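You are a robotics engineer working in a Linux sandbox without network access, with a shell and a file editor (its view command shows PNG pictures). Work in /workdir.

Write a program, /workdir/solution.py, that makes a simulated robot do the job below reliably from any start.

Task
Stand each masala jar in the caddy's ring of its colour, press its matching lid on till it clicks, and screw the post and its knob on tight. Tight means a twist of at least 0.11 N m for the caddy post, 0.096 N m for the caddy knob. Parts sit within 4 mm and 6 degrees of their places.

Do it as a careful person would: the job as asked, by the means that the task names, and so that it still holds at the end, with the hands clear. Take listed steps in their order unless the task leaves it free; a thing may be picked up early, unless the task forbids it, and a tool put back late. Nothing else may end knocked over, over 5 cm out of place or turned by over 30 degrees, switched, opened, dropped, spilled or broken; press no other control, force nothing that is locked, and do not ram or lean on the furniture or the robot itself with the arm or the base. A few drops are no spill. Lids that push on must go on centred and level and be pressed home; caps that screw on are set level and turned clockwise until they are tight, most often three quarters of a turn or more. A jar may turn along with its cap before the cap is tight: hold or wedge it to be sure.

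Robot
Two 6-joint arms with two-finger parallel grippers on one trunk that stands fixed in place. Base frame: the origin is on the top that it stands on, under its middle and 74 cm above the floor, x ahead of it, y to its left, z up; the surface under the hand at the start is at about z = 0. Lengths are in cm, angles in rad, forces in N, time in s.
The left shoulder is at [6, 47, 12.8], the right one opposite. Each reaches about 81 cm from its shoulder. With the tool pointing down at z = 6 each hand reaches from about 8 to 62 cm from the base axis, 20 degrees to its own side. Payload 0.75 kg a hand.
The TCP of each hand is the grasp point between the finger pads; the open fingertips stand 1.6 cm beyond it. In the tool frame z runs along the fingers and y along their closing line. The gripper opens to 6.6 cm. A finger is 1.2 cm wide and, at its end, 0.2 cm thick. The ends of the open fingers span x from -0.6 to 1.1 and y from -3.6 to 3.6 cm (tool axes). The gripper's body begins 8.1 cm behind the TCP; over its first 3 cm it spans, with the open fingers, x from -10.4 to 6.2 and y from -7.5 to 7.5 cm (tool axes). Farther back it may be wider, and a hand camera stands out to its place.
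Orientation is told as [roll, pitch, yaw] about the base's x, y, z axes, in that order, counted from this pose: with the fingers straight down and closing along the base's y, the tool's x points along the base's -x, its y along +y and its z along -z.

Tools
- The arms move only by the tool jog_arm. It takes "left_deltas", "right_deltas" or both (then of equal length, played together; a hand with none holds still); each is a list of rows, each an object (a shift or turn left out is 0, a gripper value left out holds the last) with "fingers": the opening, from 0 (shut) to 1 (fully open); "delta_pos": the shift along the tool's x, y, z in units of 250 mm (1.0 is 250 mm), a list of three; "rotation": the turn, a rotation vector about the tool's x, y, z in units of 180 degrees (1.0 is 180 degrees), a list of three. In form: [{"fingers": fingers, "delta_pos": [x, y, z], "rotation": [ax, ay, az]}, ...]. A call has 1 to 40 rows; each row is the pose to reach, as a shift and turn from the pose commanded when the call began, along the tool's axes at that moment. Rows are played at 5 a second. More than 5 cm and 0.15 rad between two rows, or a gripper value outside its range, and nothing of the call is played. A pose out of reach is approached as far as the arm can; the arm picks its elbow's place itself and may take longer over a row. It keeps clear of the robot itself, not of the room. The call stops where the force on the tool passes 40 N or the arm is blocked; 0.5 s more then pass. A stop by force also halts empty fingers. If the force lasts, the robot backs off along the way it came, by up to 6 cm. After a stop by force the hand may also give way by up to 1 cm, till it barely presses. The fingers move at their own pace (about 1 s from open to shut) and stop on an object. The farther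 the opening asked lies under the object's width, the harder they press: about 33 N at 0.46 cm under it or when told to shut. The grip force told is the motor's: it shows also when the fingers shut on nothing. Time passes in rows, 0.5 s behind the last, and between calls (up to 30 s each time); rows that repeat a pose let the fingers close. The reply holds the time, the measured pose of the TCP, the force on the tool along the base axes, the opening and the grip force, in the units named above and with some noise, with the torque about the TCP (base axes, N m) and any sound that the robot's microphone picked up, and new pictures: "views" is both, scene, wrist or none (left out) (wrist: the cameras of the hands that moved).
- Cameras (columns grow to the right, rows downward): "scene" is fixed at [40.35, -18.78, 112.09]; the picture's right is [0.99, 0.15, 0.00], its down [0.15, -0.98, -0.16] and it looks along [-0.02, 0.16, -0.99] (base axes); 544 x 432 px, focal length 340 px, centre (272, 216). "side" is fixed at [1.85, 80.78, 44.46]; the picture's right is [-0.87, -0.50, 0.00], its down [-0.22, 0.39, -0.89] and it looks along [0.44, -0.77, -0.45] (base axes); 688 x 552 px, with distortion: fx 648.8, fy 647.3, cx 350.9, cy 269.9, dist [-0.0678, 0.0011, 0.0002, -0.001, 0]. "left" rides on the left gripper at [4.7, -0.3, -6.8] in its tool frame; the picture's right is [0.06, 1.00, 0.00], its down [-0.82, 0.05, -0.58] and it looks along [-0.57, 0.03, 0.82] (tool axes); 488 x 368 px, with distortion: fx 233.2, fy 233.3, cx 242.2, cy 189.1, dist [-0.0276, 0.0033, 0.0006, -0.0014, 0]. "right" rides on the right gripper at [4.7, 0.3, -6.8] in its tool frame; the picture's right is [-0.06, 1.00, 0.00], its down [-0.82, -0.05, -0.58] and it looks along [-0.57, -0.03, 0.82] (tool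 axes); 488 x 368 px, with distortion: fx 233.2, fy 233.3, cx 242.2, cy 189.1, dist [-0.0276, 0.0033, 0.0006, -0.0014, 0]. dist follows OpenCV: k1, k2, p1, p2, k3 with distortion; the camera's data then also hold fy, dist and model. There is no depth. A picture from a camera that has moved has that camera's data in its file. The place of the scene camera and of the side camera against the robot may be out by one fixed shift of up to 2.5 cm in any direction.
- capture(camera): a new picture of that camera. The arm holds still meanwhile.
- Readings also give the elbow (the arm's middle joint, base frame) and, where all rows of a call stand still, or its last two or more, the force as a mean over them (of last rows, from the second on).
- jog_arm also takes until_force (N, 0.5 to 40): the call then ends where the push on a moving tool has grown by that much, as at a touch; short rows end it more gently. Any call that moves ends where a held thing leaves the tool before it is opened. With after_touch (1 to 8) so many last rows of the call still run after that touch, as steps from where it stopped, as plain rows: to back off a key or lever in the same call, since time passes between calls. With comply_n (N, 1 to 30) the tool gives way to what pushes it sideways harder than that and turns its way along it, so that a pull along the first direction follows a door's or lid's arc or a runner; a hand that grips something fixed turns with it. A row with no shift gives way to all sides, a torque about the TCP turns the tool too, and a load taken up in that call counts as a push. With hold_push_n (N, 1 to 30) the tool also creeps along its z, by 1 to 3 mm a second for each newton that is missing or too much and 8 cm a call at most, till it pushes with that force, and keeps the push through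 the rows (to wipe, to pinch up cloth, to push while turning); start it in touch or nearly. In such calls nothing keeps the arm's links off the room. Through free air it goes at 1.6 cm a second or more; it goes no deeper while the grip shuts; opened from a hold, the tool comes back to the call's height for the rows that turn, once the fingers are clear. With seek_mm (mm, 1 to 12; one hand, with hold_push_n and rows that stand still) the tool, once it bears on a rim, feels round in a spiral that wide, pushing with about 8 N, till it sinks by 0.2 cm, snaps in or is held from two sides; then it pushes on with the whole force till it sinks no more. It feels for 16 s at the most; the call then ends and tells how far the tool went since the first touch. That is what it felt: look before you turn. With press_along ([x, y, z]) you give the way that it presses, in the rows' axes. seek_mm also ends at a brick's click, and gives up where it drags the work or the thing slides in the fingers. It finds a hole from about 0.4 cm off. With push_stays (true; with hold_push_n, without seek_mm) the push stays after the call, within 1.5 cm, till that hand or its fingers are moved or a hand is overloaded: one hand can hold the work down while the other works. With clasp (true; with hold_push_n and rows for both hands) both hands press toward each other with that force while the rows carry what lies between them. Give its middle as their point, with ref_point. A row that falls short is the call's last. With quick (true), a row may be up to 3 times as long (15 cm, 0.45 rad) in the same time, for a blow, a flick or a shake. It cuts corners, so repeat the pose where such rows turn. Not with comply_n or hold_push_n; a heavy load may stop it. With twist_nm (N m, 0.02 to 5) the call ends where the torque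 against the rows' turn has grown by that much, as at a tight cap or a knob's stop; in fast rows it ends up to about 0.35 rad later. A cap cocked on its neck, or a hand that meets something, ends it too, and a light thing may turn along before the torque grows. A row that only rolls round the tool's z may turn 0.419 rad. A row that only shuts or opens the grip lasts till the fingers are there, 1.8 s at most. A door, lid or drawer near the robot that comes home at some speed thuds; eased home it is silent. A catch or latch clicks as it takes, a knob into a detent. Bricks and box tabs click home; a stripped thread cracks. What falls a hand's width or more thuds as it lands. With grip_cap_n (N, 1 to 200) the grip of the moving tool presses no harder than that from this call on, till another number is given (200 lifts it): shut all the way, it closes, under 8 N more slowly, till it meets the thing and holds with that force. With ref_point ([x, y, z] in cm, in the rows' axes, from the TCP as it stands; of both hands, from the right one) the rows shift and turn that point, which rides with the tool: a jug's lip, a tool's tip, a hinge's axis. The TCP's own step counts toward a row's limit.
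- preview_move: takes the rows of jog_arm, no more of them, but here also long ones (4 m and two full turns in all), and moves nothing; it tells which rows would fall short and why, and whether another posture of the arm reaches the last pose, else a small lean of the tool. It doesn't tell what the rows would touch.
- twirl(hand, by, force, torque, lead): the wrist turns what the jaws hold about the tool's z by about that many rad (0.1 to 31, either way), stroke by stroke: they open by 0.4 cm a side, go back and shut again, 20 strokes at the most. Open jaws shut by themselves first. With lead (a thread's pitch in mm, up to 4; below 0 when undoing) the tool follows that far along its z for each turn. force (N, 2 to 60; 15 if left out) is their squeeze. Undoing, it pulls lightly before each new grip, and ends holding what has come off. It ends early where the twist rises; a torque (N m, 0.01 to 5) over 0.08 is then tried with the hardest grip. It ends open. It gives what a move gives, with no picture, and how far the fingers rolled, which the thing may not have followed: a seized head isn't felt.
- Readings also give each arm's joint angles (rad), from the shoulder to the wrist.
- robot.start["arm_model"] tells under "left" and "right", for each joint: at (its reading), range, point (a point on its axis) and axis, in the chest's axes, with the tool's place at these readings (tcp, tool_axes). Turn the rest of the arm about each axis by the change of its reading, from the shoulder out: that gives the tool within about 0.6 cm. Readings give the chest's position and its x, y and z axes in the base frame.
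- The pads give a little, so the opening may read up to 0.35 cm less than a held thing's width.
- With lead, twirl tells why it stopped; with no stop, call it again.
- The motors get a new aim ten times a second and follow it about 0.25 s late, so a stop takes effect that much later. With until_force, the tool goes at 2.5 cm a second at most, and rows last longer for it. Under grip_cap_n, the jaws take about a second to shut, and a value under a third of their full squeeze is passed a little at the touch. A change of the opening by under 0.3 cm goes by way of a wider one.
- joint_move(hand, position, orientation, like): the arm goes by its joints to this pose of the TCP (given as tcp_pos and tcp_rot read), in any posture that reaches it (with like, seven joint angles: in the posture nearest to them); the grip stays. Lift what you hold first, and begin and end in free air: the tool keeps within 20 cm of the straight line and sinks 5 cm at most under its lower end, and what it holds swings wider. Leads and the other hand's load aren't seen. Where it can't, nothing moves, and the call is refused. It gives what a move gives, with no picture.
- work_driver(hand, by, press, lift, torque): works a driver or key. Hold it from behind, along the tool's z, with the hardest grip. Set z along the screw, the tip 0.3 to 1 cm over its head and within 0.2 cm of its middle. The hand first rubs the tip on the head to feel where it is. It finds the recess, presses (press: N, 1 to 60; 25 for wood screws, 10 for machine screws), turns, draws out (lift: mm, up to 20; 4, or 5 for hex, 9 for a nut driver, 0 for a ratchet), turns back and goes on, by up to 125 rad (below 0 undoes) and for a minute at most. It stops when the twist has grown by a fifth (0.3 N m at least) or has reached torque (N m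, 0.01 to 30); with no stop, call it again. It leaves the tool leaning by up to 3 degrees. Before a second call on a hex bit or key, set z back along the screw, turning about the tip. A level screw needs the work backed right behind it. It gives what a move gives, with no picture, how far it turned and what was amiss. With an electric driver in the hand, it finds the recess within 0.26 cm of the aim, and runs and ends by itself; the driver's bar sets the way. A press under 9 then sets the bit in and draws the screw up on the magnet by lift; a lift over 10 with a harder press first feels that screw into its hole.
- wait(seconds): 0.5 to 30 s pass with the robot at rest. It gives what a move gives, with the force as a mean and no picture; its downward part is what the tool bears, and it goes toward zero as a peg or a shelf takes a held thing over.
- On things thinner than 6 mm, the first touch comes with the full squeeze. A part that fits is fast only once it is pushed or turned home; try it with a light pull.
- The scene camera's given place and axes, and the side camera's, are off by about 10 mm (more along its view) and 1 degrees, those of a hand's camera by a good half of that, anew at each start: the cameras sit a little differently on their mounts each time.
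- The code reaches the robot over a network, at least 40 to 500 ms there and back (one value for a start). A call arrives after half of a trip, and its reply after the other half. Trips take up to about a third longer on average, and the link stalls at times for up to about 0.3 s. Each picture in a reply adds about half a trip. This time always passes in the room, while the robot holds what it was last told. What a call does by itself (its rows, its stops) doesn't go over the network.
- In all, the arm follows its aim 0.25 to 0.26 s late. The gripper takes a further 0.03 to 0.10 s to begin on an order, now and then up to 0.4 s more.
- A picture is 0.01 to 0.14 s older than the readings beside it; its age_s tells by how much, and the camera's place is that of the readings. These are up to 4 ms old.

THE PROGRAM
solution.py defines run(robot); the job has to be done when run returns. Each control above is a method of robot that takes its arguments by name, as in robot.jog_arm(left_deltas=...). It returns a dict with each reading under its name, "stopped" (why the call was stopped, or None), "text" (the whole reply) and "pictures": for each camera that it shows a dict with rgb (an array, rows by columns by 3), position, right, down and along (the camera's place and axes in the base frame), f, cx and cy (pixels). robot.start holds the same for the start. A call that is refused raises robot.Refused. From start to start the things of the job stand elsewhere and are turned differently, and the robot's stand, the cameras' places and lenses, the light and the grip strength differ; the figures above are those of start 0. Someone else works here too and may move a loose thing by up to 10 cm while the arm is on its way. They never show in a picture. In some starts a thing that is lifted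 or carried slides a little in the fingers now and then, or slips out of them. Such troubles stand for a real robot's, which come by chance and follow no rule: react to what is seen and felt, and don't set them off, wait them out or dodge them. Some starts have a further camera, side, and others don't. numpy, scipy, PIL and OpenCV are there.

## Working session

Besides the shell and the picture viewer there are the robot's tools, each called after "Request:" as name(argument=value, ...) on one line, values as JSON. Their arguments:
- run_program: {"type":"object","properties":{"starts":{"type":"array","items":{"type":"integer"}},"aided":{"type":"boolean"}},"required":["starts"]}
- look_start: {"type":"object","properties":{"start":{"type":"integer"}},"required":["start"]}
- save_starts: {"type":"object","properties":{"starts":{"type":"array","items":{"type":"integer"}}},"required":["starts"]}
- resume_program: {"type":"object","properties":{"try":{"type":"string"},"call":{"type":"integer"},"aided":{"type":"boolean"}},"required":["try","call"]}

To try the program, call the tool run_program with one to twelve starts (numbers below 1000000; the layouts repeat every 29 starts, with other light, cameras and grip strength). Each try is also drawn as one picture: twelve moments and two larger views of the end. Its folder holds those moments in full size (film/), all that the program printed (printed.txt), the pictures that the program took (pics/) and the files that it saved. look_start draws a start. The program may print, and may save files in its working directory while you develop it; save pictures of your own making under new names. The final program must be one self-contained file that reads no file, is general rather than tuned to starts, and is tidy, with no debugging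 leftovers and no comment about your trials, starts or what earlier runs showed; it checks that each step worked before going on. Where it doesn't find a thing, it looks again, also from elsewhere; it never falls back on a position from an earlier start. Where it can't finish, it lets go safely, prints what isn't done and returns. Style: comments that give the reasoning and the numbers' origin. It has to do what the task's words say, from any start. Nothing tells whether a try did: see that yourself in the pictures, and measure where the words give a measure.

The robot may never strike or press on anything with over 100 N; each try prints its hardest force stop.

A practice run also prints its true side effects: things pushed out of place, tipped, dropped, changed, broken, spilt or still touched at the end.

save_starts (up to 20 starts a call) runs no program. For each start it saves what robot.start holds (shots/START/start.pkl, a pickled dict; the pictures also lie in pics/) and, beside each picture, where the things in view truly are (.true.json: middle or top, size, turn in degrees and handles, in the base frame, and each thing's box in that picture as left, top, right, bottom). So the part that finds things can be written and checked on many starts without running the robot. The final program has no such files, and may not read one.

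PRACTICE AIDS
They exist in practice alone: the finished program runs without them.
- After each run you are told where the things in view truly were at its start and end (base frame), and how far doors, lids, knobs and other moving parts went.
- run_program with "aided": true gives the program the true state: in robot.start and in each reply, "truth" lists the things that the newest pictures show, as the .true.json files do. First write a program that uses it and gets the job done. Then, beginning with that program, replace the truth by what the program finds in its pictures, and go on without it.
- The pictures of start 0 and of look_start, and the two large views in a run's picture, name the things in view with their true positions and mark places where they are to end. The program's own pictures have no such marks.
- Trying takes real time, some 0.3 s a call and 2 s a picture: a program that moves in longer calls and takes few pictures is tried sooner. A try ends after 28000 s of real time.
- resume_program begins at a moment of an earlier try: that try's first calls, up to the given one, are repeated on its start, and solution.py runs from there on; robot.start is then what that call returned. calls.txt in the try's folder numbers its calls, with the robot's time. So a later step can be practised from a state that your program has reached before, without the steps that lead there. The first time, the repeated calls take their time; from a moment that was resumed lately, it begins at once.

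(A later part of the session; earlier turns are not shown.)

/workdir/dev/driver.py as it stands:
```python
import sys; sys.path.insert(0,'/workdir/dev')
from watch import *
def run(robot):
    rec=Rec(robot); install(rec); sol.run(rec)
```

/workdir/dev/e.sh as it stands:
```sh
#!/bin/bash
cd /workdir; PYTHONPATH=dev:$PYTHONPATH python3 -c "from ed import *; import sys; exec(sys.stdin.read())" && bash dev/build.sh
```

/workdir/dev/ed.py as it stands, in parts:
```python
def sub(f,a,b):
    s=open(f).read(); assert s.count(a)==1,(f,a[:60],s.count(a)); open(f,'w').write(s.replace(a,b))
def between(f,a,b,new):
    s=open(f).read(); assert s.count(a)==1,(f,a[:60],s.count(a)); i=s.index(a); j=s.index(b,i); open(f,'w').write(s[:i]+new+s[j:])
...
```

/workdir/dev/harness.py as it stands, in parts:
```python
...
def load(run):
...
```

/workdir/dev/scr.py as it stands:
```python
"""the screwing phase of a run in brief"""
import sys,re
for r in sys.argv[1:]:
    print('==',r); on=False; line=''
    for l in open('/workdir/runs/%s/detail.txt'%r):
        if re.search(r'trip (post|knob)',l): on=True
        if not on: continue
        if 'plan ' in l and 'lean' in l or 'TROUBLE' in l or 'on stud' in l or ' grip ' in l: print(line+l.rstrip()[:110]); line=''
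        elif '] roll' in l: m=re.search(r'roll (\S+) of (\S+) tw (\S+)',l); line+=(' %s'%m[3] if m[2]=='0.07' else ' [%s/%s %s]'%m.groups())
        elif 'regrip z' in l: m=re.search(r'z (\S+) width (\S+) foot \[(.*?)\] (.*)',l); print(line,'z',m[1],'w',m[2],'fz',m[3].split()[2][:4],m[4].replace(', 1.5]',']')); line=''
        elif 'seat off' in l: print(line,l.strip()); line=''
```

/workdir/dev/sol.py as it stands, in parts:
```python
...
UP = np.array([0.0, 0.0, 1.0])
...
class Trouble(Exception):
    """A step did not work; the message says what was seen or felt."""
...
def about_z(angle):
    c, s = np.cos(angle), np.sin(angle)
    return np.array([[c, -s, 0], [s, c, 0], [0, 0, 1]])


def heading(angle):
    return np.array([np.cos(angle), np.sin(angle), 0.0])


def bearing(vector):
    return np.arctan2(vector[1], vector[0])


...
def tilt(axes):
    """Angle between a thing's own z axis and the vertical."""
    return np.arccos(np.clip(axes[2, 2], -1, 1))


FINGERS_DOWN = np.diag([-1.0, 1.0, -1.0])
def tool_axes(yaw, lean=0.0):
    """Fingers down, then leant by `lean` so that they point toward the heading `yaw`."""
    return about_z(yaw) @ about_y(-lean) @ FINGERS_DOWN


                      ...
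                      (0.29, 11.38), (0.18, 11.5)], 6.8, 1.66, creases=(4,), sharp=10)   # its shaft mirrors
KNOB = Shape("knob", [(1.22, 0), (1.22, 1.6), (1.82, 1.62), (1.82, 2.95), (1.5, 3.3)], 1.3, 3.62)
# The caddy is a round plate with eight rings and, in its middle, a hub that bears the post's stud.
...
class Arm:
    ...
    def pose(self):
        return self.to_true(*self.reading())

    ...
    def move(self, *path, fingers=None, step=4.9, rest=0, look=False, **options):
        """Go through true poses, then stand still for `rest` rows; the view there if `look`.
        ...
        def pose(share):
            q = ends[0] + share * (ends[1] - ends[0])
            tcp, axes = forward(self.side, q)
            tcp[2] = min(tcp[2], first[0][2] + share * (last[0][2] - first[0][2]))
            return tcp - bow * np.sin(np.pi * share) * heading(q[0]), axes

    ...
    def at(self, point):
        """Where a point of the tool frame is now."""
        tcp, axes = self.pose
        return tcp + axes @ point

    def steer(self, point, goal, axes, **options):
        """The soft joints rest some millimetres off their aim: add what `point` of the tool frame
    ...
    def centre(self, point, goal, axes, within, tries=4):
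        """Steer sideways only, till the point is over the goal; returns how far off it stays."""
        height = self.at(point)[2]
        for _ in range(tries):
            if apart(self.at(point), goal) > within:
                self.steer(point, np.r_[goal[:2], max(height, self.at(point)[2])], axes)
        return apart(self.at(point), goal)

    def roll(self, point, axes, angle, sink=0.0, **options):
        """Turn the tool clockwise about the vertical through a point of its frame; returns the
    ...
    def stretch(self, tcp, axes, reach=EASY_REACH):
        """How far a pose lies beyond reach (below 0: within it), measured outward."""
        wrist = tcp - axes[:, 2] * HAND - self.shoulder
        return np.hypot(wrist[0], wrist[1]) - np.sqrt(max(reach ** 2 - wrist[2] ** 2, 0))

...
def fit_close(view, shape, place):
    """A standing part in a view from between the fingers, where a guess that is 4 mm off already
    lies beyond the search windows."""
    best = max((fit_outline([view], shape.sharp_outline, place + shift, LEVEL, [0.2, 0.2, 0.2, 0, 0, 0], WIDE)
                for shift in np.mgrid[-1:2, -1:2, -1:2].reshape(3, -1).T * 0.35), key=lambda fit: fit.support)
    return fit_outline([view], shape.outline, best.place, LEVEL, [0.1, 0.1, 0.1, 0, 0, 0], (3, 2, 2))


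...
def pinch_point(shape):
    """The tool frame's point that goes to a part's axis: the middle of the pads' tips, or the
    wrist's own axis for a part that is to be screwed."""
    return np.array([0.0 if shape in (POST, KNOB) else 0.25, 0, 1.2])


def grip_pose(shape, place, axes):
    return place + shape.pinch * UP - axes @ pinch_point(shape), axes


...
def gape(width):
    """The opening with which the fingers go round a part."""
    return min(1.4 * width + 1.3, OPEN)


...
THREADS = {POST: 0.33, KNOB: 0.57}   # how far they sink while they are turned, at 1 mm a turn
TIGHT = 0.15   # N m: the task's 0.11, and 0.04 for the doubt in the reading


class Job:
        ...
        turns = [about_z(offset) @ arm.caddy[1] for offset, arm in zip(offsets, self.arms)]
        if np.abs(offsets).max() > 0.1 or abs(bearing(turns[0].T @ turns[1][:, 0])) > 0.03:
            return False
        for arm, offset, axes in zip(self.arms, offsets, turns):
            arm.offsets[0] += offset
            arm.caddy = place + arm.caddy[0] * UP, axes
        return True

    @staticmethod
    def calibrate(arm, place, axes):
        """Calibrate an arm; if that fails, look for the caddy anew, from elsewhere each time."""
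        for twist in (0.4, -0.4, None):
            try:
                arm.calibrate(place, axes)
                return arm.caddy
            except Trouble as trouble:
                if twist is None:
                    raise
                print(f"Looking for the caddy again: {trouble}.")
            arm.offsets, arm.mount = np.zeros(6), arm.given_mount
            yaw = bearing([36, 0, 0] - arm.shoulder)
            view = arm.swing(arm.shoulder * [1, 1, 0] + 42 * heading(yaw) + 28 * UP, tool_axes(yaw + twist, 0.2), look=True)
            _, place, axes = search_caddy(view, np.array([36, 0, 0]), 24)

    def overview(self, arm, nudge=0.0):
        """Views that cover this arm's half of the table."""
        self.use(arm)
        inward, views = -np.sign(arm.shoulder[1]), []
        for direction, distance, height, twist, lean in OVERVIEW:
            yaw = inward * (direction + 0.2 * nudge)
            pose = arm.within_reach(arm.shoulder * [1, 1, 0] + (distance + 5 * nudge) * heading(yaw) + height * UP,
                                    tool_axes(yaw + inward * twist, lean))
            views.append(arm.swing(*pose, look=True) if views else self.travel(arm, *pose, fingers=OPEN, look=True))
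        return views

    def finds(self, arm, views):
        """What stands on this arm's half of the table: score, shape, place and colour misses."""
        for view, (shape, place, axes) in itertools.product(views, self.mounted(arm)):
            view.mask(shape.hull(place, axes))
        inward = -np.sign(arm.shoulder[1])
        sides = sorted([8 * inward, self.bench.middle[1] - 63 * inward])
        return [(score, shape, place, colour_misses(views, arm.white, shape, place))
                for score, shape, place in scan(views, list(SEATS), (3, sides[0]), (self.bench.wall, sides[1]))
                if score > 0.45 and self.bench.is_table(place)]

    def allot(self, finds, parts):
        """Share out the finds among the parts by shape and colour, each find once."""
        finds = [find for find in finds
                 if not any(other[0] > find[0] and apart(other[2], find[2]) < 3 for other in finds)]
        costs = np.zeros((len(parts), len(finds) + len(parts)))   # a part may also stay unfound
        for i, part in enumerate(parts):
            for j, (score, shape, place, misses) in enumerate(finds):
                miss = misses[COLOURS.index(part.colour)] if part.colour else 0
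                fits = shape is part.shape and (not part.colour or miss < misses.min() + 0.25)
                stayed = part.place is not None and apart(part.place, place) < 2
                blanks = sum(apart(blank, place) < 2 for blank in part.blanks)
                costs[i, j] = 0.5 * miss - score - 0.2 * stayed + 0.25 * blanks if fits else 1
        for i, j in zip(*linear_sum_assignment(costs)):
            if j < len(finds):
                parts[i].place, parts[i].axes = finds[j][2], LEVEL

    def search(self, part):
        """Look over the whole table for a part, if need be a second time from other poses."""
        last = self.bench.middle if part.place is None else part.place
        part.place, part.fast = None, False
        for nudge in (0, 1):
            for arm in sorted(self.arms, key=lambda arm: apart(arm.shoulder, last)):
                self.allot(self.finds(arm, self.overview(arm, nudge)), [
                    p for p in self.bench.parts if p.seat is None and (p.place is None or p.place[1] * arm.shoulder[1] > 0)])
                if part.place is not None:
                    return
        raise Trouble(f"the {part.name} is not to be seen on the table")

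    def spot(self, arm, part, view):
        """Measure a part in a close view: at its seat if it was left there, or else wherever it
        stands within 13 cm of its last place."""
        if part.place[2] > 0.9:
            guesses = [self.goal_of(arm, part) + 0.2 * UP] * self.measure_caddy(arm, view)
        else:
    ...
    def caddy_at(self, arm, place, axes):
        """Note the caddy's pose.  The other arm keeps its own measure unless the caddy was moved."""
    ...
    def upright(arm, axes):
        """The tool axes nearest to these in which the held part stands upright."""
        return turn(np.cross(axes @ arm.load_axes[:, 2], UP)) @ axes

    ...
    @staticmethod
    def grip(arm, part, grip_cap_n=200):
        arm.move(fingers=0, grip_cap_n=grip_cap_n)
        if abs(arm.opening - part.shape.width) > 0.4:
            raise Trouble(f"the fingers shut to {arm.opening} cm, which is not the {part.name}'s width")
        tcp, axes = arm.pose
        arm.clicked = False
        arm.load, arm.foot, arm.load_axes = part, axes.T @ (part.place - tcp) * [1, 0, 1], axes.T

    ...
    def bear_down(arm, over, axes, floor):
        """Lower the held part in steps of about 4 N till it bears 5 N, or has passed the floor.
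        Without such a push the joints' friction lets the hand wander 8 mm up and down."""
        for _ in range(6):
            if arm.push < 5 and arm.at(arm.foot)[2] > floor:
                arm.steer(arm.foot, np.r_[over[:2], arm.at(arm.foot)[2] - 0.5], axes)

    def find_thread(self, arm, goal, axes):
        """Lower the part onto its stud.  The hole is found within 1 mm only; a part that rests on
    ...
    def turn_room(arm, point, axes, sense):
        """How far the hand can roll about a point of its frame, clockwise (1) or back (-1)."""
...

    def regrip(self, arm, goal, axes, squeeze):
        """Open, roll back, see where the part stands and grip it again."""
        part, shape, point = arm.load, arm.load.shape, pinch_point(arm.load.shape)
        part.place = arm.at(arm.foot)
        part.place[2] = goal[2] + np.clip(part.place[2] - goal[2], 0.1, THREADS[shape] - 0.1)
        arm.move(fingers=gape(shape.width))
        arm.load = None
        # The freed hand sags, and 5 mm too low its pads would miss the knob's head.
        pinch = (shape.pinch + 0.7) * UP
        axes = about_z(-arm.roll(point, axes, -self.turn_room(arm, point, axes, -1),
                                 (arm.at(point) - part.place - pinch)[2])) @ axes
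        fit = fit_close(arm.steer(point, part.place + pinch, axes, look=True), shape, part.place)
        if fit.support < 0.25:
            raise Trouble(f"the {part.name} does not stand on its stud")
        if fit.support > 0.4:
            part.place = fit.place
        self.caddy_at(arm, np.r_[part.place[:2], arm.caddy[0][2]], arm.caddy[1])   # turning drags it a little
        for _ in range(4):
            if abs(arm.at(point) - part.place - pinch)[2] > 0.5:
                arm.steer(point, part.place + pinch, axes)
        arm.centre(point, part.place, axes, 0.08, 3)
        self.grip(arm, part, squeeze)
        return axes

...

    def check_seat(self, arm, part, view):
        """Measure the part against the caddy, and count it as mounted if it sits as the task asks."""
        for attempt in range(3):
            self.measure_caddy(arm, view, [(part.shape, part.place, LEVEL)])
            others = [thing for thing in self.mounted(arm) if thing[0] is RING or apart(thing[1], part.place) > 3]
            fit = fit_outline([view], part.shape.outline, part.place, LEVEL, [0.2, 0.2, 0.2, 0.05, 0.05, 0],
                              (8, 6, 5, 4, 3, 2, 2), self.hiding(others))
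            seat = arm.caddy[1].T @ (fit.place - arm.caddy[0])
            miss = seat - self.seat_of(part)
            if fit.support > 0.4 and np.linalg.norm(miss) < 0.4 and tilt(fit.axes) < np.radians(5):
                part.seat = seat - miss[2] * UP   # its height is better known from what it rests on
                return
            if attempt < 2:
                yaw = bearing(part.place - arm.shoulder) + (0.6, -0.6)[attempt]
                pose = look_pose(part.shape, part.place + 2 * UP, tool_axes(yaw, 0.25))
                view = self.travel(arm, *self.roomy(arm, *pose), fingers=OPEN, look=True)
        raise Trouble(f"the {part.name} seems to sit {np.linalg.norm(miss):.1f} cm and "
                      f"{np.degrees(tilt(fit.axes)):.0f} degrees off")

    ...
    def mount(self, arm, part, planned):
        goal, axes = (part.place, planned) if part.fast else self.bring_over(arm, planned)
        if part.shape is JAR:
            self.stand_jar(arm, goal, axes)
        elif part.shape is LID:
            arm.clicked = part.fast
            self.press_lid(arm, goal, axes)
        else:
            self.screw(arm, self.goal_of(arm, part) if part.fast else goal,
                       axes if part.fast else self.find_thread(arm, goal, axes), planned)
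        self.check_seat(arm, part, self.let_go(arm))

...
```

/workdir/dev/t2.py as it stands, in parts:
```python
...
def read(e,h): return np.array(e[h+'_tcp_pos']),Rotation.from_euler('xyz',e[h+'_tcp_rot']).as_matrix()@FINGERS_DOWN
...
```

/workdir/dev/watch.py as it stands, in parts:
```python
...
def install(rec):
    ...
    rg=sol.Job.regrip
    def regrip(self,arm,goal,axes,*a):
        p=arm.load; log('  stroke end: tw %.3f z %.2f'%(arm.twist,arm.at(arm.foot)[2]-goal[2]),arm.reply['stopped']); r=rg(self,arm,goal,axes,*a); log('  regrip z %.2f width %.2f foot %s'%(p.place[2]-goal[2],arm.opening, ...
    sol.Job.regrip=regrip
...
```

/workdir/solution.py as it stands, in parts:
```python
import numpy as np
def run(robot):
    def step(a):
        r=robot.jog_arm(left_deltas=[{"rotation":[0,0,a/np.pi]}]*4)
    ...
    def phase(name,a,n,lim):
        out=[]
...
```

```bash
cd /workdir; cat dev/ed.py; dev/e.sh <<'EOF'
sub(G,'''TIGHT = 0.15   # N m: the task's 0.11, and 0.04 for the doubt in the reading
''','''TIGHT = 0.24   # N m: twice what the task asks, as the reading is in doubt by 0.05 and more
''')
between(G,'    def regrip(self','    def check_seat(self','''    @staticmethod
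    def draw_in(arm, axes):
        """A leaning wrist drags the caddy about with every stroke.  If an upright one cannot reach
        the held part, rather slide the caddy nearer once; a centimetre or two will do."""
        foot = arm.at(arm.foot)
        short = arm.stretch(*grip_pose(arm.load.shape, foot + 0.4 * UP, FINGERS_DOWN))
        if short > 0:
            arm.centre(arm.foot, foot - (short + 0.5) * heading(bearing(foot - arm.shoulder)), axes, 0.2)

    def regrip(self, arm, goal):
        """Open, roll back, see where the part stands and grip it again, with the wrist upright."""
        part, shape, point = arm.load, arm.load.shape, pinch_point(arm.load.shape)
        part.place = arm.at(arm.foot)
        part.place[2] = goal[2] + np.clip(part.place[2] - goal[2], 0.1, THREADS[shape] - 0.1)
        arm.move(fingers=gape(shape.width))
        arm.load, axes = None, tool_axes(bearing(arm.pose[1][:, 1]) - np.pi / 2)
        pinch = (shape.pinch + 0.4) * UP   # the freed hand sags, and its pads must not miss the knob's head
        axes = about_z(-arm.roll(point, axes, -self.turn_room(arm, point, axes, -1),
                                 (arm.at(point) - part.place - pinch)[2])) @ axes
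        fit = fit_close(arm.steer(point, part.place + pinch, axes, look=True), shape, part.place)
        if fit.support < 0.25:
            raise Trouble(f"the {part.name} does not stand on its stud")
        if fit.support > 0.4:
            part.place = fit.place
        self.caddy_at(arm, np.r_[part.place[:2], arm.caddy[0][2]], arm.caddy[1])   # turning drags it a little
        for _ in range(4):
            if abs(arm.at(point) - part.place - pinch)[2] > 0.5 or tilt(-arm.pose[1]) > 0.02:
                arm.steer(point, part.place + pinch, axes)
        arm.centre(point, part.place, axes, 0.08, 3)
        self.grip(arm, part)
        return axes

    def tighten(self, arm, axes):
        """Creep on to the thread's end; returns whether the part is tight, and the tool's axes.

        Over the last half radian the thread's drag grows to 0.17 N m.  At its end the twist jumps
        by 0.3 N m a step, and near 0.45 N m the caddy would turn along although it is pushed down.
        """
        self.bear_down(arm, arm.at(arm.foot), axes, arm.at(arm.foot)[2] - 0.4)
        twists = []
        while len(twists) < 5 or len(twists) < 14 and np.median(twists[-3:]) > 0.05:
            axes = about_z(-arm.roll(arm.foot, axes, 0.04, rest=3)) @ axes
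            twists.append(arm.twist)
            if arm.twist > TIGHT:
                return True, axes
        return np.median(twists[-7:]) > 0.14, axes   # the pads may slip first

    def screw(self, arm, goal, axes):
        """Turn the part stroke by stroke till its thread begins to drag, then tighten it."""
        part, turned = arm.load, 0
        while turned < 2 * np.pi * THREADS[part.shape] / 0.1 + 25:
            room = self.turn_room(arm, arm.foot, axes, 1)
            angle = arm.roll(arm.foot, axes, room, room / (2 * np.pi) * 0.1, twist_nm=0.09)   # 1 mm of pitch
            drags, turned = angle < room or arm.twist > 0.07, turned + max(angle, 2)
            self.draw_in(arm, about_z(-angle) @ axes)
            axes = self.regrip(arm, goal)
            if drags:
                tight, axes = self.tighten(arm, axes)
                if tight:
                    return
        raise Trouble(f"the {part.name} turns without getting tight")

''')
sub(G,"axes if part.fast else self.find_thread(arm, goal, axes), planned)","axes if part.fast else self.find_thread(arm, goal, axes))")
sub(G,'''    def grip(arm, part, grip_cap_n=200):
        arm.move(fingers=0, grip_cap_n=grip_cap_n)''','''    def grip(arm, part):
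        arm.move(fingers=0)''')
sub(C,"(1.5, 3.3)], 1.3, 3.62)","(1.5, 3.3)], 1.7, 3.62)")
EOF
python3 - <<'EOF'
import re
p='/workdir/dev/watch.py'; s=open(p).read()
s=s.replace("def regrip(self,arm,goal,axes,*a):","def regrip(self,arm,goal):").replace("r=rg(self,arm,goal,axes,*a)","r=rg(self,arm,goal)")
open(p,'w').write(s)
p='/workdir/dev/scr.py'; s=open(p).read(); s=s.replace("m[2]=='0.07'","m[2] in('0.07','0.04')"); open(p,'w').write(s)
EOF
grep -n "def regrip" -A3 dev/sol.py | head; grep -n "def check_seat" dev/sol.py; python3 -c "import sys; sys.path.insert(0,'dev'); import sol"; ls runs/036_start108/state_* | tr '\n' ' '; grep "trip" runs/036_start108/detail.txt | tail -4
```

```text
def sub(f,a,b):
    s=open(f).read(); assert s.count(a)==1,(f,a[:60],s.count(a)); open(f,'w').write(s.replace(a,b))
def between(f,a,b,new):
    s=open(f).read(); assert s.count(a)==1,(f,a[:60],s.count(a)); i=s.index(a); j=s.index(b,i); open(f,'w').write(s[:i]+new+s[j:])
import glob
A,B,C,D,E,F,G=sorted(glob.glob('/workdir/src/[a-z]_*.py'))[:7]
1473:    def regrip(self, arm, goal):
1474-        """Open, roll back, see where the part stands and grip it again, with the wrist upright."""
1475-        part, shape, point = arm.load, arm.load.shape, pinch_point(arm.load.shape)
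1476-        part.place = arm.at(arm.foot)
1526:    def check_seat(self, arm, part, view):
runs/036_start108/state_111.pkl runs/036_start108/state_129.pkl runs/036_start108/state_141.pkl runs/036_start108/state_157.pkl runs/036_start108/state_173.pkl runs/036_start108/state_187.pkl runs/036_start108/state_204.pkl runs/036_start108/state_218.pkl runs/036_start108/state_237.pkl runs/036_start108/state_252.pkl runs/036_start108/state_264.pkl runs/036_start108/state_284.pkl runs/036_start108/state_299.pkl runs/036_start108/state_30.pkl runs/036_start108/state_315.pkl runs/036_start108/state_337.pkl runs/036_start108/state_349.pkl runs/036_start108/state_425.pkl runs/036_start108/state_46.pkl runs/036_start108/state_65.pkl runs/036_start108/state_79.pkl runs/036_start108/state_94.pkl [315 t=697.9] trip orange lid
[337 t=738.6] trip post
[349 t=765.2] trip post
[425 t=948.4] trip knob
```

```bash
cd /workdir; cp dev/driver.py solution.py
```

```text
(no output)
```

Request:
run_program(starts=[111,112,113,121], aided=true)

```text
start 111: the program ran to its end; ended at 1336 s after 620 calls; force stops 0; side effects: none; picture: runs/038_start111/film.png
truly, at the start (base frame, cm): spice caddy middle [38.2, -6.7, 1.5], turned -91.0 degrees; masala jar middle [19.0, -13.0, 3.2], turned -47.0 degrees; masala jar middle [47.4, 17.1, 3.6], turned 55.0 degrees; masala jar middle [37.1, 24.0, 3.6], turned -10.0 degrees; masala jar middle [46.9, -37.0, 3.6], turned 30.0 degrees; masala jar middle [48.8, 43.1, 3.2], turned 142.0 degrees; masala jar middle [38.7, -58.4, 3.2], turned -66.0 degrees; masala jar middle [37.1, 14.5, 3.6], turned 150.0 degrees; masala jar middle [17.7, -37.0, 3.2], turned -37.0 degrees; masala jar lid middle [27.3, 34.8, 1.9],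 turned 113.0 degrees; masala jar lid middle [36.1, -45.2, 1.9], turned 82.0 degrees; masala jar lid middle [27.3, -46.5, 1.9], turned -90.0 degrees; masala jar lid middle [58.3, 24.8, 1.5], turned -78.0 degrees; masala jar lid middle [64.1, -50.2, 1.5], turned 179.0 degrees; masala jar lid middle [6.9, 27.5, 1.5], turned 151.0 degrees; masala jar lid middle [31.7, -31.2, 1.9], turned -53.0 degrees
truly, at the end (base frame, cm): spice caddy middle [37.7, -7.7, 1.5], turned -98.0 degrees; masala jar middle [46.7, -9.0, 4.4], turned -50.0 degrees; masala jar middle [43.0, -14.9, 4.4], turned -30.0 degrees; masala jar middle [36.4, -16.6, 4.4], turned -87.0 degrees; masala jar middle [30.5, -13.1, 4.4], turned 132.0 degrees; masala jar middle [28.7, -6.4, 4.4], turned 52.0 degrees; masala jar middle [32.2, -0.4, 4.4], turned 0.0 degrees; masala jar middle [39.1, 1.2, 4.4], turned 140.0 degrees; masala jar middle [45.0, -2.3, 4.4], turned -81.0 degrees; masala jar lid middle [46.7, -9.0, 8.6], turned 47.0 degrees; masala jar lid middle [43.0, -14.9, 8.6], turned 107.0 degrees; masala jar lid middle [36.4, -16.6, 8.6], turned -54.0 degrees; masala jar lid middle [30.5, -13.1, 8.6], turned -150.0 degrees; masala jar lid middle [28.7, -6.4, 8.6], turned -78.0 degrees; masala jar lid middle [32.2, -0.4, 8.6], turned 171.0 degrees; masala jar lid middle [39.1, 1.2, 8.6], turned -35.0 degrees
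Trying again: the red jar rests on its ring's rim.
Trying again: the red jar rests on its ring's rim.
Trying again: the green jar rests on its ring's rim.
Done: jars, lids, post and knob are in place.

start 112: the program ran to its end; ended at 1062 s after 569 calls; force stops 0; side effects: none; picture: runs/038_start112/film.png
truly, at the start (base frame, cm): spice caddy middle [38.8, 3.0, 1.5], turned -92.0 degrees; masala jar middle [37.1, -17.5, 3.6], turned -90.0 degrees; masala jar middle [37.2, 25.8, 3.6], turned -59.0 degrees; masala jar middle [36.1, 34.5, 3.6], turned -8.0 degrees; masala jar middle [46.9, -27.0, 3.6], turned 30.0 degrees; masala jar middle [26.9, 34.1, 3.6], turned 80.0 degrees; masala jar middle [41.9, -37.7, 3.6], turned -90.0 degrees; masala jar middle [48.6, 34.0, 3.6], turned 0.0 degrees; masala jar middle [46.9, -17.5, 3.6], turned -170.0 degrees; masala jar lid middle [23.0, 52.7, 1.5], turned -116.0 degrees; masala jar lid middle [50.7, -45.5, 1.5], turned 178.0 degrees; masala jar lid middle [7.8, -32.2, 1.5], turned -166.0 degrees; masala jar lid middle [40.2, 45.4, 1.9], turned 19.0 degrees; masala jar lid middle [33.1, -27.5, 1.9], turned -13.0 degrees; masala jar lid middle [26.1, 43.7, 1.9], turned -88.0 degrees; masala jar lid middle [16.4, -6.4, 1.5], turned -6.0 degrees
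truly, at the end (base frame, cm): spice caddy middle [38.5, 3.6, 1.5], turned -94.0 degrees; masala jar middle [47.6, 2.8, 4.4], turned -85.0 degrees; masala jar middle [44.5, -3.4, 4.4], turned -107.0 degrees; masala jar middle [37.8, -5.5, 4.4], turned -17.0 degrees; masala jar middle [31.6, -2.4, 4.4], turned 8.0 degrees; masala jar middle [29.5, 4.2, 4.4], turned 49.0 degrees; masala jar middle [32.6, 10.5, 4.4], turned -38.0 degrees; masala jar middle [39.2, 12.5, 4.4], turned -33.0 degrees; masala jar middle [45.5, 9.5, 4.4], turned -92.0 degrees; masala jar lid middle [47.6, 2.8, 8.6], turned -76.0 degrees; masala jar lid middle [44.5, -3.4, 8.6], turned -135.0 degrees; masala jar lid middle [37.8, -5.5, 8.6], turned 108.0 degrees; masala jar lid middle [31.6, -2.4, 8.6], turned -46.0 degrees; masala jar lid middle [29.5, 4.2, 8.6], turned 18.0 degrees; masala jar lid middle [32.6, 10.5, 8.6], turned -132.0 degrees; masala jar lid middle [39.2, 12.5, 8.6], turned 24.0 degrees
Trying again: the yellow lid did not click.
Trying again: the yellow lid did not click.
Trying again: the purple lid did not click.
Done: jars, lids, post and knob are in place.

start 113: the program ran to its end; ended at 2415 s after 837 calls; force stops 0; side effects: none; picture: runs/038_start113/film.png
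truly, at the start (base frame, cm): spice caddy middle [39.6, -6.5, 1.5], turned -90.0 degrees; masala jar middle [37.1, -27.5, 3.6], turned -90.0 degrees; masala jar middle [46.9, 14.5, 3.6], turned -50.0 degrees; masala jar middle [25.5, 36.1, 3.6], turned 173.0 degrees; masala jar middle [55.7, -34.0, 3.2], turned -120.0 degrees; masala jar middle [48.8, 28.0, 3.6], turned 49.0 degrees; masala jar middle [25.2, -46.1, 3.6], turned -178.0 degrees; masala jar middle [37.1, 14.5, 3.6], turned 150.0 degrees; masala jar middle [46.9, -27.5, 3.6], turned -170.0 degrees; masala jar lid middle [27.3, 24.0, 1.9], turned -90.0 degrees; masala jar lid middle [27.3, -37.0, 1.9], turned -90.0 degrees; masala jar lid middle [24.4, -58.9, 1.5], turned -57.0 degrees; masala jar lid middle [37.9, 28.1, 1.9], turned 109.0 degrees; masala jar lid middle [43.1, -37.0, 1.9], turned 136.0 degrees; masala jar lid middle [15.4, 21.0, 1.5], turned -96.0 degrees; masala jar lid middle [13.2, -9.8, 1.5], turned 102.0 degrees
truly, at the end (base frame, cm): spice caddy middle [39.1, -6.4, 1.5], turned -93.0 degrees; masala jar middle [48.3, -6.8, 4.4], turned -49.0 degrees; masala jar middle [45.2, -13.1, 4.4], turned -119.0 degrees; masala jar middle [38.7, -15.3, 4.4], turned 99.0 degrees; masala jar middle [32.5, -12.5, 4.4], turned -75.0 degrees; masala jar middle [30.0, -6.0, 4.4], turned -10.0 degrees; masala jar middle [33.1, 0.4, 4.4], turned -142.0 degrees; masala jar middle [39.7, 2.6, 4.4], turned 140.0 degrees; masala jar middle [45.8, -0.3, 4.4], turned -145.0 degrees; masala jar lid middle [48.3, -6.8, 8.6], turned -140.0 degrees; masala jar lid middle [45.2, -13.1, 8.6], turned -70.0 degrees; masala jar lid middle [38.9, -14.7, 8.9], turned 4.0 degrees; masala jar lid middle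 [32.5, -12.5, 8.6], turned 37.0 degrees; masala jar lid middle [30.0, -6.0, 8.6], turned 172.0 degrees; masala jar lid middle [33.1, 0.4, 8.6], turned -94.0 degrees; masala jar lid middle [39.7, 2.6, 8.6], turned 128.0 degrees
Trying again: the right arm stopped: stopped in row 1 (right hand): the held thing left the tool; the commanded pose is now the measured one.
Trying again: the purple lid is not to be seen on the table.
Trying again: the purple lid is not to be seen on the table.
Trying again: the purple lid is not to be seen on the table.
Trying again: the purple lid is not to be seen on the table.
Trying again: the purple lid is not to be seen on the table.
Trying again: the purple lid is not to be seen on the table.
Trying again: the purple lid is not to be seen on the table.
Trying again: the purple lid is not to be seen on the table.
Trying again: the purple lid is not to be seen on the table.
Not done: purple lid.

start 121: the program ran to its end; ended at 1029 s after 481 calls; force stops 0; side effects: none; picture: runs/038_start121/film.png
truly, at the start (base frame, cm): spice caddy middle [39.6, -1.5, 1.5], turned -90.0 degrees; masala jar middle [41.8, -55.5, 3.2], turned 155.0 degrees; masala jar middle [66.0, 29.4, 3.2], turned -35.0 degrees; masala jar middle [40.6, 35.7, 3.6], turned -81.0 degrees; masala jar middle [27.9, -51.4, 3.2], turned -161.0 degrees; masala jar middle [39.0, 49.0, 3.2], turned -73.0 degrees; masala jar middle [37.1, -41.5, 3.6], turned 110.0 degrees; masala jar middle [37.1, 19.5, 3.6], turned 150.0 degrees; masala jar middle [60.2, -31.7, 3.2], turned 63.0 degrees; masala jar lid middle [27.3, 29.0, 1.9], turned -90.0 degrees; masala jar lid middle [27.3, -32.0, 1.9], turned -90.0 degrees; masala jar lid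 middle [27.3, -41.5, 1.9], turned -90.0 degrees; masala jar lid middle [47.0, 22.4, 1.9], turned 55.0 degrees; masala jar lid middle [44.3, -24.3, 1.9], turned -80.0 degrees; masala jar lid middle [26.6, 40.3, 1.9], turned 160.0 degrees; masala jar lid middle [18.1, -4.5, 1.5], turned -179.0 degrees
truly, at the end (base frame, cm): spice caddy middle [38.2, -3.1, 1.5], turned -97.0 degrees; masala jar middle [47.2, -4.1, 4.4], turned -131.0 degrees; masala jar middle [43.9, -10.2, 4.4], turned 174.0 degrees; masala jar middle [37.1, -12.0, 4.4], turned 171.0 degrees; masala jar middle [31.1, -8.7, 4.4], turned -32.0 degrees; masala jar middle [29.1, -1.9, 4.4], turned -147.0 degrees; masala jar middle [32.7, 4.2, 4.4], turned 155.0 degrees; masala jar middle [39.4, 5.9, 4.4], turned 133.0 degrees; masala jar middle [45.4, 2.5, 4.4], turned 170.0 degrees; masala jar lid middle [47.2, -4.1, 8.6], turned -104.0 degrees; masala jar lid middle [43.9, -10.2, 8.6], turned -86.0 degrees; masala jar lid middle [37.1, -12.0, 8.6], turned -65.0 degrees; masala jar lid middle [31.1, -8.7, 8.6], turned 15.0 degrees; masala jar lid middle [29.1, -1.9, 8.6], turned -55.0 degrees; masala jar lid middle [32.7, 4.2, 8.6], turned 115.0 degrees; masala jar lid middle [39.4, 5.9, 8.6], turned -162.0 degrees
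Done: jars, lids, post and knob are in place.
```

```bash
cd /workdir; grep -n "TROUBLE in trip" -B32 runs/038_start111/detail.txt | cut -c1-170 | head -120
```

```text
1-[48 t=157.7] recover
2-[48 t=157.7] trip red jar
3-[48 t=157.7] plan red jar
4-  plan right lean -0.30 yaws 1.44 -1.57 from [ 16.501 -37.337   0.2  ] wait None
5-[48 t=157.7] pick right red jar 
6-  [49] fit spot: d [ 0.    -0.097 -0.108] turn [-0. -0.  0.] sup 0.95 n 63 sd [0.063 0.066 0.263]
7-  [51] steer r -0.16 t -0.21 z -0.04 ang 0.014 F [-1.0, -0.1, 2.3]
8-  [51] fit pick: d [ 0.011 -0.022 -0.2  ] turn [-0.  0.  0.] sup 0.94 n 63 sd [0.045 0.052 0.123]
9-  [52] steer r 0.06 t -0.08 z 0.05 ang 0.019 F [-0.1, 0.1, 2.5]
10-  [53] steer r -0.10 t 0.10 z -0.15 ang 0.003 F [0.4, 0.2, 1.9]
11-  width 5.37 grip 33.0
12-[54 t=172.4] bring_over right 
13-  [55] load: d [ 0.028  0.05  -0.035] turn [-0.567  0.628 -0.   ] foot [-1.127  0.05   5.646] at [51.499 -7.693  8.727]
14-  [55] fit fit_caddy: d [0.259 0.483 0.147] turn [ 0.    -0.    -0.124] sup 0.68 n 244 sd [0.084 0.041 0.126]
15-  [55] fit bring_over: d [-0.003  0.004  0.031] turn [ 0.  0. -0.] sup 0.72 n 73 sd [0.101 0.082 0.208]
16-  [57] steer r -0.06 t 0.04 z -0.26 ang 0.009 F [3.8, 3.3, -1.4]
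17-  [57] load: d [-0.004  0.009 -0.005] turn [ 0.002 -0.058  0.   ] foot [-1.131  0.059  5.641] at [44.815 -0.518  3.737]
18-  [58] steer r -0.03 t -0.02 z 0.17 ang 0.009 F [8.4, 9.0, 0.1]
19-[58 t=184.4] stand_jar right  
20-  [59] steer r -0.12 t -0.05 z 0.29 ang 0.007 F [6.0, 6.6, 2.0]
21-  [60] steer r 0.11 t 0.05 z 1.08 ang 0.008 F [0.8, 2.5, 8.5]
22-  [61] steer r 0.24 t 0.16 z 1.08 ang 0.024 F [-1.0, -1.3, 13.3]
23-  TROUBLE in stand_jar the red jar rests on its ring's rim
24:  TROUBLE in trip the red jar rests on its ring's rim
25-[61 t=187.3] recover
26-[63 t=189.5] put_down right  
27-  [64] load: d [-0.16  -0.084 -0.079] turn [ 0.883 -2.055  0.   ] foot [-1.291 -0.025  5.562] at [18.207 -0.356  1.745]
28-  [65] steer r 0.01 t -0.01 z 0.29 ang 0.015 F [1.7, 9.4, -0.9]
29-  [66] steer r 0.20 t 0.02 z 0.81 ang 0.017 F [0.3, 2.4, 1.2]
30-  [67] steer r -0.01 t 0.05 z 0.43 ang 0.012 F [-1.7, -3.6, -0.5]
31-  [69] fit spot: d [0.024 0.011 0.033] turn [-0. -0. -0.] sup 0.98 n 65 sd [0.06  0.061 0.224]
32-[69 t=202.7] trip red jar
33-[69 t=202.7] plan red jar
34-  plan right lean 0.25 yaws 1.31 0.87 from [18.402  0.273  0.233] wait None
35-[69 t=202.7] pick right red jar 
36-  [70] fit spot: d [ 0.082  0.047 -0.122] turn [ 0.  0. -0.] sup 0.84 n 89 sd [0.057 0.098 0.223]
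37-  [72] steer r 0.16 t -0.04 z 0.09 ang 0.011 F [0.1, -0.5, 1.1]
38-  [72] fit pick: d [ 0.024  0.017 -0.088] turn [ 0.  0. -0.] sup 0.86 n 92 sd [0.039 0.061 0.097]
39-  [73] steer r 0.15 t -0.01 z 0.13 ang 0.012 F [-0.1, 0.9, 1.9]
40-  [74] steer r -0.02 t -0.01 z 0.07 ang 0.012 F [0.6, 2.2, 1.8]
41-  width 5.36 grip 32.7
42-[75 t=213.3] bring_over right 
43-  [76] load: d [0.009 0.016 0.116] turn [ 0.497  1.025 -0.   ] foot [1.435 0.016 6.086] at [48.722 -8.749  9.655]
44-  [76] fit fit_caddy: d [-0.226 -0.301 -0.058] turn [ 0.     0.    -0.024] sup 0.73 n 178 sd [0.063 0.08  0.121]
45-  [76] fit bring_over: d [-0.007 -0.025  0.006] turn [ 0.  0. -0.] sup 0.76 n 84 sd [0.062 0.151 0.211]
46-  [78] steer r -0.04 t 0.01 z -0.44 ang 0.008 F [6.7, 8.9, -0.1]
47-  [78] load: d [ 0.066  0.035 -0.061] turn [-0.344  0.196  0.   ] foot [1.501 0.051 6.025] at [44.531 -0.882  3.537]
48-  [79] steer r -0.03 t -0.01 z 0.25 ang 0.008 F [6.5, 8.0, 1.4]
49-[79 t=222.5] stand_jar right  
50-  [80] steer r 0.25 t -0.02 z 0.70 ang 0.008 F [3.9, 4.2, 1.3]
51-  [81] steer r 0.18 t 0.01 z 0.81 ang 0.016 F [-0.7, 0.8, 11.3]
52-  [82] steer r 0.17 t 0.04 z 0.78 ang 0.018 F [-3.0, -1.1, 13.6]
53-  TROUBLE in stand_jar the red jar rests on its ring's rim
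54:  TROUBLE in trip the red jar rests on its ring's rim
--
200-  [177] steer r 0.10 t 0.03 z 0.13 ang 0.007 F [1.3, 1.7, 1.3]
201-  [178] steer r 0.08 t -0.00 z -0.07 ang 0.007 F [1.1, 1.0, 1.0]
202-[178 t=403.9] stand_jar right  
203-  [179] steer r 0.05 t 0.00 z 0.28 ang 0.010 F [0.0, 0.0, 1.7]
204-  [180] steer r -0.02 t 0.03 z -0.01 ang 0.011 F [0.8, 0.7, 4.2]
205-[182 t=409.1] check_seat right yellow jar 
206-  [182] fit fit_caddy: d [-0.006  0.017  0.01 ] turn [0.    0.    0.004] sup 0.71 n 297 sd [0.031 0.047 0.094]
207-  [182] fit check_seat: d [ 0.072 -0.01   0.195] turn [-0.112 -0.915  0.   ] sup 0.94 n 85 sd [0.204 0.248 0.2  ]
208-  seat off [ 0.025 -0.01   0.   ] tilt 0.0 true [44.5, -13.2, 4.4] tilt 0
209-[182 t=409.1] recover
210-[182 t=409.1] trip green jar
211-[182 t=409.1] plan green jar
212-  plan left lean 0.18 yaws -0.11 -1.34 from [49.511 42.173  0.2  ] wait None
213-[183 t=413.5] pick left green jar 
214-  [184] fit spot: d [-0.126 -0.047  0.039] turn [ 0. -0. -0.] sup 0.88 n 94 sd [0.104 0.05  0.206]
215-  [186] steer r 0.07 t -0.08 z -0.01 ang 0.011 F [1.5, -0.3, 2.1]
216-  [186] fit pick: d [ 0.034  0.005 -0.133] turn [ 0. -0. -0.] sup 0.82 n 88 sd [0.066 0.039 0.114]
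217-  [187] steer r -0.07 t -0.04 z 0.09 ang 0.009 F [1.5, 0.0, 2.4]
218-  [188] steer r 0.07 t -0.07 z -0.04 ang 0.010 F [1.1, -0.4, 1.6]
219-  width 5.37 grip 32.4
220-[189 t=423.0] bring_over left 
221-  [190] load: d [-0.013  0.06   0.12 ] turn [-0.474  1.169  0.   ] foot [1.031 0.06  5.944] at [23.057 -9.071  9.583]
222-  [190] fit fit_caddy: d [ 0.03  -0.046  0.003] turn [-0.   -0.   -0.07] sup 0.66 n 255 sd [0.094 0.043 0.14 ]
223-  [190] fit bring_over: d [ 0.001 -0.013  0.   ] turn [-0. -0. -0.] sup 0.90 n 97 sd [0.1   0.058 0.204]
224-  [192] steer r -0.10 t -0.05 z -0.27 ang 0.007 F [4.5, -10.8, 1.0]
225-  [192] load: d [ 0.011  0.01  -0.012] turn [ 0.003  0.056 -0.   ] foot [1.042 0.069 5.931] at [28.866 -6.915  3.51 ]
226-  [193] steer r -0.02 t -0.06 z 0.47 ang 0.003 F [1.5, -3.8, 0.3]
227-[193 t=433.2] stand_jar left  
228-  [194] steer r 0.27 t -0.03 z 0.70 ang 0.011 F [1.5, -5.5, 1.2]
229-  [195] steer r 0.20 t -0.02 z 0.87 ang 0.019 F [0.3, 0.5, 11.9]
230-  [196] steer r 0.19 t -0.03 z 0.85 ang 0.024 F [-1.1, 3.8, 15.7]
231-  TROUBLE in stand_jar the green jar rests on its ring's rim
232:  TROUBLE in trip the green jar rests on its ring's rim
```

```bash
cd /workdir; python3 dev/scr.py 038_start111 038_start112 038_start113 038_start121
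```

```text
== 038_start111
  plan right lean 0.00 yaws 1.15 0.90 from [9.907 4.343 0.2  ] wait None
  width 1.68 grip 33.0
 [-0.50/-0.50 -0.071]  on stud z -0.03
 [3.00/3.00 0.003] z 0.05 w 1.66 fz 8.52 [([38.2, -6.6], -91.0)]
 [4.90/4.90 0.011] z -0.02 w 1.71 fz 8.22 [([38.0, -6.8], -91.0)]
 [4.90/4.90 -0.026] z -0.12 w 1.64 fz 8.54 [([38.0, -6.9], -91.0)]
 [4.90/4.90 0.017] z -0.20 w 1.67 fz 8.49 [([37.8, -7.1], -90.0)]
 [0.76/4.90 -0.155] z -0.21 w 1.64 fz 8.41 [([37.7, -7.2], -90.0)]
 0.119 0.139 0.191 0.149 0.121 0.211 0.167 0.209 0.275 seat off [ 0.014 -0.003  0.   ] tilt 0.0
  plan right lean 0.00 yaws 0.11 0.90 from [ 59.208 -41.168   0.2  ] wait None
  width 3.61 grip 32.8
 [-0.50/-0.50 -0.031]  on stud z 0.48
 [2.90/2.90 0.016] z 0.42 w 3.64 fz 2.70 [([37.7, -7.2], -90.0)]
 [4.90/4.90 -0.012] z 0.41 w 3.59 fz 3.21 [([37.7, -7.4], -93.0)]
 [4.90/4.90 -0.044] z 0.23 w 3.64 fz 3.43 [([37.7, -7.4], -94.0)]
 [4.90/4.90 -0.017] z 0.20 w 3.64 fz 3.11 [([37.7, -7.4], -94.0)]
 [4.90/4.90 -0.014] z 0.13 w 3.60 fz 3.18 [([37.7, -7.6], -97.0)]
 [4.90/4.90 -0.034] z 0.08 w 3.65 fz 3.54 [([37.7, -7.6], -98.0)]
 [4.90/4.90 -0.027] z -0.03 w 3.61 fz 3.20 [([37.7, -7.6], -98.0)]
 [4.90/4.90 0.018] z -0.06 w 3.64 fz 3.62 [([37.7, -7.7], -98.0)]
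 [0.49/4.90 -0.082] z 0.00 w 3.65 fz 3.18 [([37.7, -7.7], -98.0)]
 0.156 0.167 0.140 0.170 0.177 0.201 0.174 0.466 seat off [ 0.037 -0.     0.   ] tilt 0.0
== 038_start112
  plan left lean 0.00 yaws -0.22 -0.95 from [56.536 35.835  0.2  ] wait None
  width 1.62 grip 33.0
  on stud z 0.33
 [2.40/2.40 0.054] z 0.32 w 1.66 fz 8.20 [([38.8, 3.0], -92.0)]
 [5.00/5.00 -0.005] z 0.20 w 1.67 fz 8.57 [([38.8, 3.0], -92.0)]
 [4.90/4.90 0.000] z 0.15 w 1.64 fz 8.48 [([38.7, 3.2], -92.0)]
 [4.90/4.90 0.034] z 0.08 w 1.65 fz 8.42 [([38.6, 3.3], -93.0)]
 [1.56/4.80 -0.091] z 0.06 w 1.64 fz 8.93 [([38.6, 3.3], -93.0)]
 0.083 0.115 0.112 0.137 0.185 0.156 0.184 0.205 0.169 0.188 0.222 0.228 0.268 seat off [-0.004 -0.019  0.   ] tilt 0.0
  plan right lean 0.00 yaws 1.79 1.38 from [ 56.442 -26.2     0.2  ] wait [15.    -0.374  0.   ]
  width 3.63 grip 32.7
  plan left lean 0.00 yaws -1.39 -0.94 from [14.893 -0.521  0.058] wait None
  width 3.62 grip 33.3
  on stud z 0.52
 [2.40/2.40 -0.017] z 0.57 w 3.60 fz 3.63 [([38.6, 3.3], -93.0)]
 [4.90/4.90 -0.002] z 0.44 w 3.64 fz 3.09 [([38.6, 3.3], -93.0)]
 [4.90/4.90 -0.019] z 0.37 w 3.62 fz 3.56 [([38.6, 3.3], -93.0)]
 [4.90/4.90 -0.045] z 0.31 w 3.60 fz 3.57 [([38.6, 3.3], -93.0)]
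 [4.90/4.90 -0.039] z 0.20 w 3.63 fz 2.9 [([38.6, 3.3], -93.0)]
 [4.90/4.90 0.038] z 0.11 w 3.60 fz 3.56 [([38.6, 3.4], -94.0)]
 [4.90/4.90 0.040] z 0.07 w 3.66 fz 3.32 [([38.5, 3.5], -94.0)]
 [4.90/4.90 -0.042] z -0.01 w 3.61 fz 3.14 [([38.5, 3.5], -94.0)]
 [0.88/4.90 -0.141] z -0.05 w 3.60 fz 2.87 [([38.5, 3.6], -94.0)]
 0.156 0.145 0.166 0.177 0.163 0.191 0.583 seat off [-0.014 -0.046  0.   ] tilt 0.0
== 038_start113
  plan left lean 0.00 yaws -1.27 -1.36 from [18.459 35.431  0.2  ] wait [16.     0.323  0.   ]
  width 1.67 grip 33.0
  plan right lean 0.00 yaws 1.36 0.87 from [16.082  0.178  0.143] wait None
  width 1.66 grip 33.2
  on stud z 0.35
 [2.50/2.50 -0.012] z 0.33 w 1.65 fz 8.52 [([39.6, -6.5], -90.0)]
 [4.80/4.80 0.017] z 0.23 w 1.67 fz 7.97 [([39.6, -6.5], -90.0)]
 [5.00/5.00 -0.034] z 0.17 w 1.67 fz 8.58 [([39.6, -6.5], -90.0)]
 [4.90/4.90 -0.037] z 0.09 w 1.66 fz 8.12 [([39.6, -6.5], -90.0)]
 [1.49/4.90 -0.160] z 0.05 w 1.68 fz 8.28 [([39.6, -6.5], -90.0)]
 0.102 0.134 0.182 0.205 0.193 0.174 0.161 0.205 0.227 0.158 0.198 0.149 0.098 0.035 seat off [ 0.031 -0.018  0.   ] tilt 0.0
  plan right lean 0.00 yaws -0.09 0.87 from [ 38.745 -50.018   0.2  ] wait None
  plan right lean 0.00 yaws -0.09 0.87 from [ 39.078 -49.847   0.581] wait None
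  width 3.61 grip 32.8
  on stud z 0.52
 [2.40/2.40 0.013] z 0.54 w 3.66 fz 3.43 [([39.6, -6.5], -90.0)]
 [4.90/4.90 -0.034] z 0.41 w 3.62 fz 2.76 [([39.6, -6.5], -90.0)]
 [4.90/4.90 0.020] z 0.44 w 3.64 fz 3.86 [([39.6, -6.5], -90.0)]
 [4.90/4.90 -0.017] z 0.33 w 3.61 fz 2.82 [([39.6, -6.5], -90.0)]
 [4.90/4.90 0.000] z 0.22 w 3.61 fz 2.54 [([39.5, -6.6], -90.0)]
 [4.90/4.90 -0.013] z 0.14 w 3.59 fz 3.03 [([39.3, -6.6], -91.0)]
 [4.90/4.90 -0.008] z 0.13 w 3.66 fz 3.50 [([39.3, -6.5], -91.0)]
 [4.90/4.90 0.018] z -0.04 w 3.64 fz 2.90 [([39.2, -6.4], -93.0)]
 [1.05/4.90 -0.158] z -0.12 w 3.63 fz 2.86 [([39.1, -6.4], -93.0)]
 0.168 0.135 0.157 0.405 seat off [0.006 0.118 0.   ] tilt 0.0
== 038_start121
  plan left lean 0.00 yaws -1.39 -1.36 from [11.951 14.005  0.2  ] wait [16.   -0.44  0.  ]
  width 1.68 grip 31.4
  plan right lean 0.06 yaws 1.36 0.93 from [16.1   -0.692 -0.015] wait None
  width 1.68 grip 31.2
  on stud z 0.38
 [2.40/2.40 -0.025] z 0.33 w 1.67 fz 8.12 [([39.5, -1.6], -90.0)]
 [5.00/5.00 -0.001] z 0.25 w 1.68 fz 8.20 [([39.5, -1.7], -94.0)]
 [4.90/4.90 0.021] z 0.18 w 1.67 fz 8.14 [([39.3, -1.7], -95.0)]
 [4.90/4.90 0.001] z 0.09 w 1.66 fz 8.29 [([39.3, -1.8], -95.0)]
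 [1.62/4.90 -0.154] z 0.08 w 1.65 fz 8.74 [([39.3, -1.8], -95.0)]
 0.042 0.090 0.159 0.169 0.180 0.159 0.211 0.251 seat off [-0.015 -0.012  0.   ] tilt 0.0
  plan right lean 0.12 yaws 0.23 0.94 from [ 47.166 -37.15    0.2  ] wait None
  width 3.63 grip 31.2
  on stud z 0.57
 [1.60/1.60 0.059] z 0.50 w 3.63 fz 2.98 [([38.4, -3.1], -96.0)]
 [4.90/4.90 0.008] z 0.47 w 3.65 fz 3.19 [([38.4, -3.1], -96.0)]
 [4.90/4.90 0.006] z 0.39 w 3.57 fz 3.14 [([38.4, -3.1], -96.0)]
 [4.90/4.90 -0.019] z 0.32 w 3.62 fz 2.88 [([38.4, -3.1], -96.0)]
 [5.00/5.00 -0.019] z 0.24 w 3.60 fz 3.51 [([38.4, -3.1], -96.0)]
 [4.90/4.90 -0.001] z 0.20 w 3.65 fz 3.40 [([38.4, -3.1], -96.0)]
 [4.90/4.90 0.036] z 0.06 w 3.61 fz 2.43 [([38.4, -3.1], -96.0)]
 [4.90/4.90 0.037] z -0.01 w 3.61 fz 3.07 [([38.3, -3.1], -96.0)]
 [1.57/4.90 0.011] z -0.01 w 3.62 fz 2.97 [([38.2, -3.1], -97.0)]
 0.042 0.121 0.094 0.168 0.112 0.126 0.154 0.355 seat off [ 0.092 -0.118  0.   ] tilt 0.0
```

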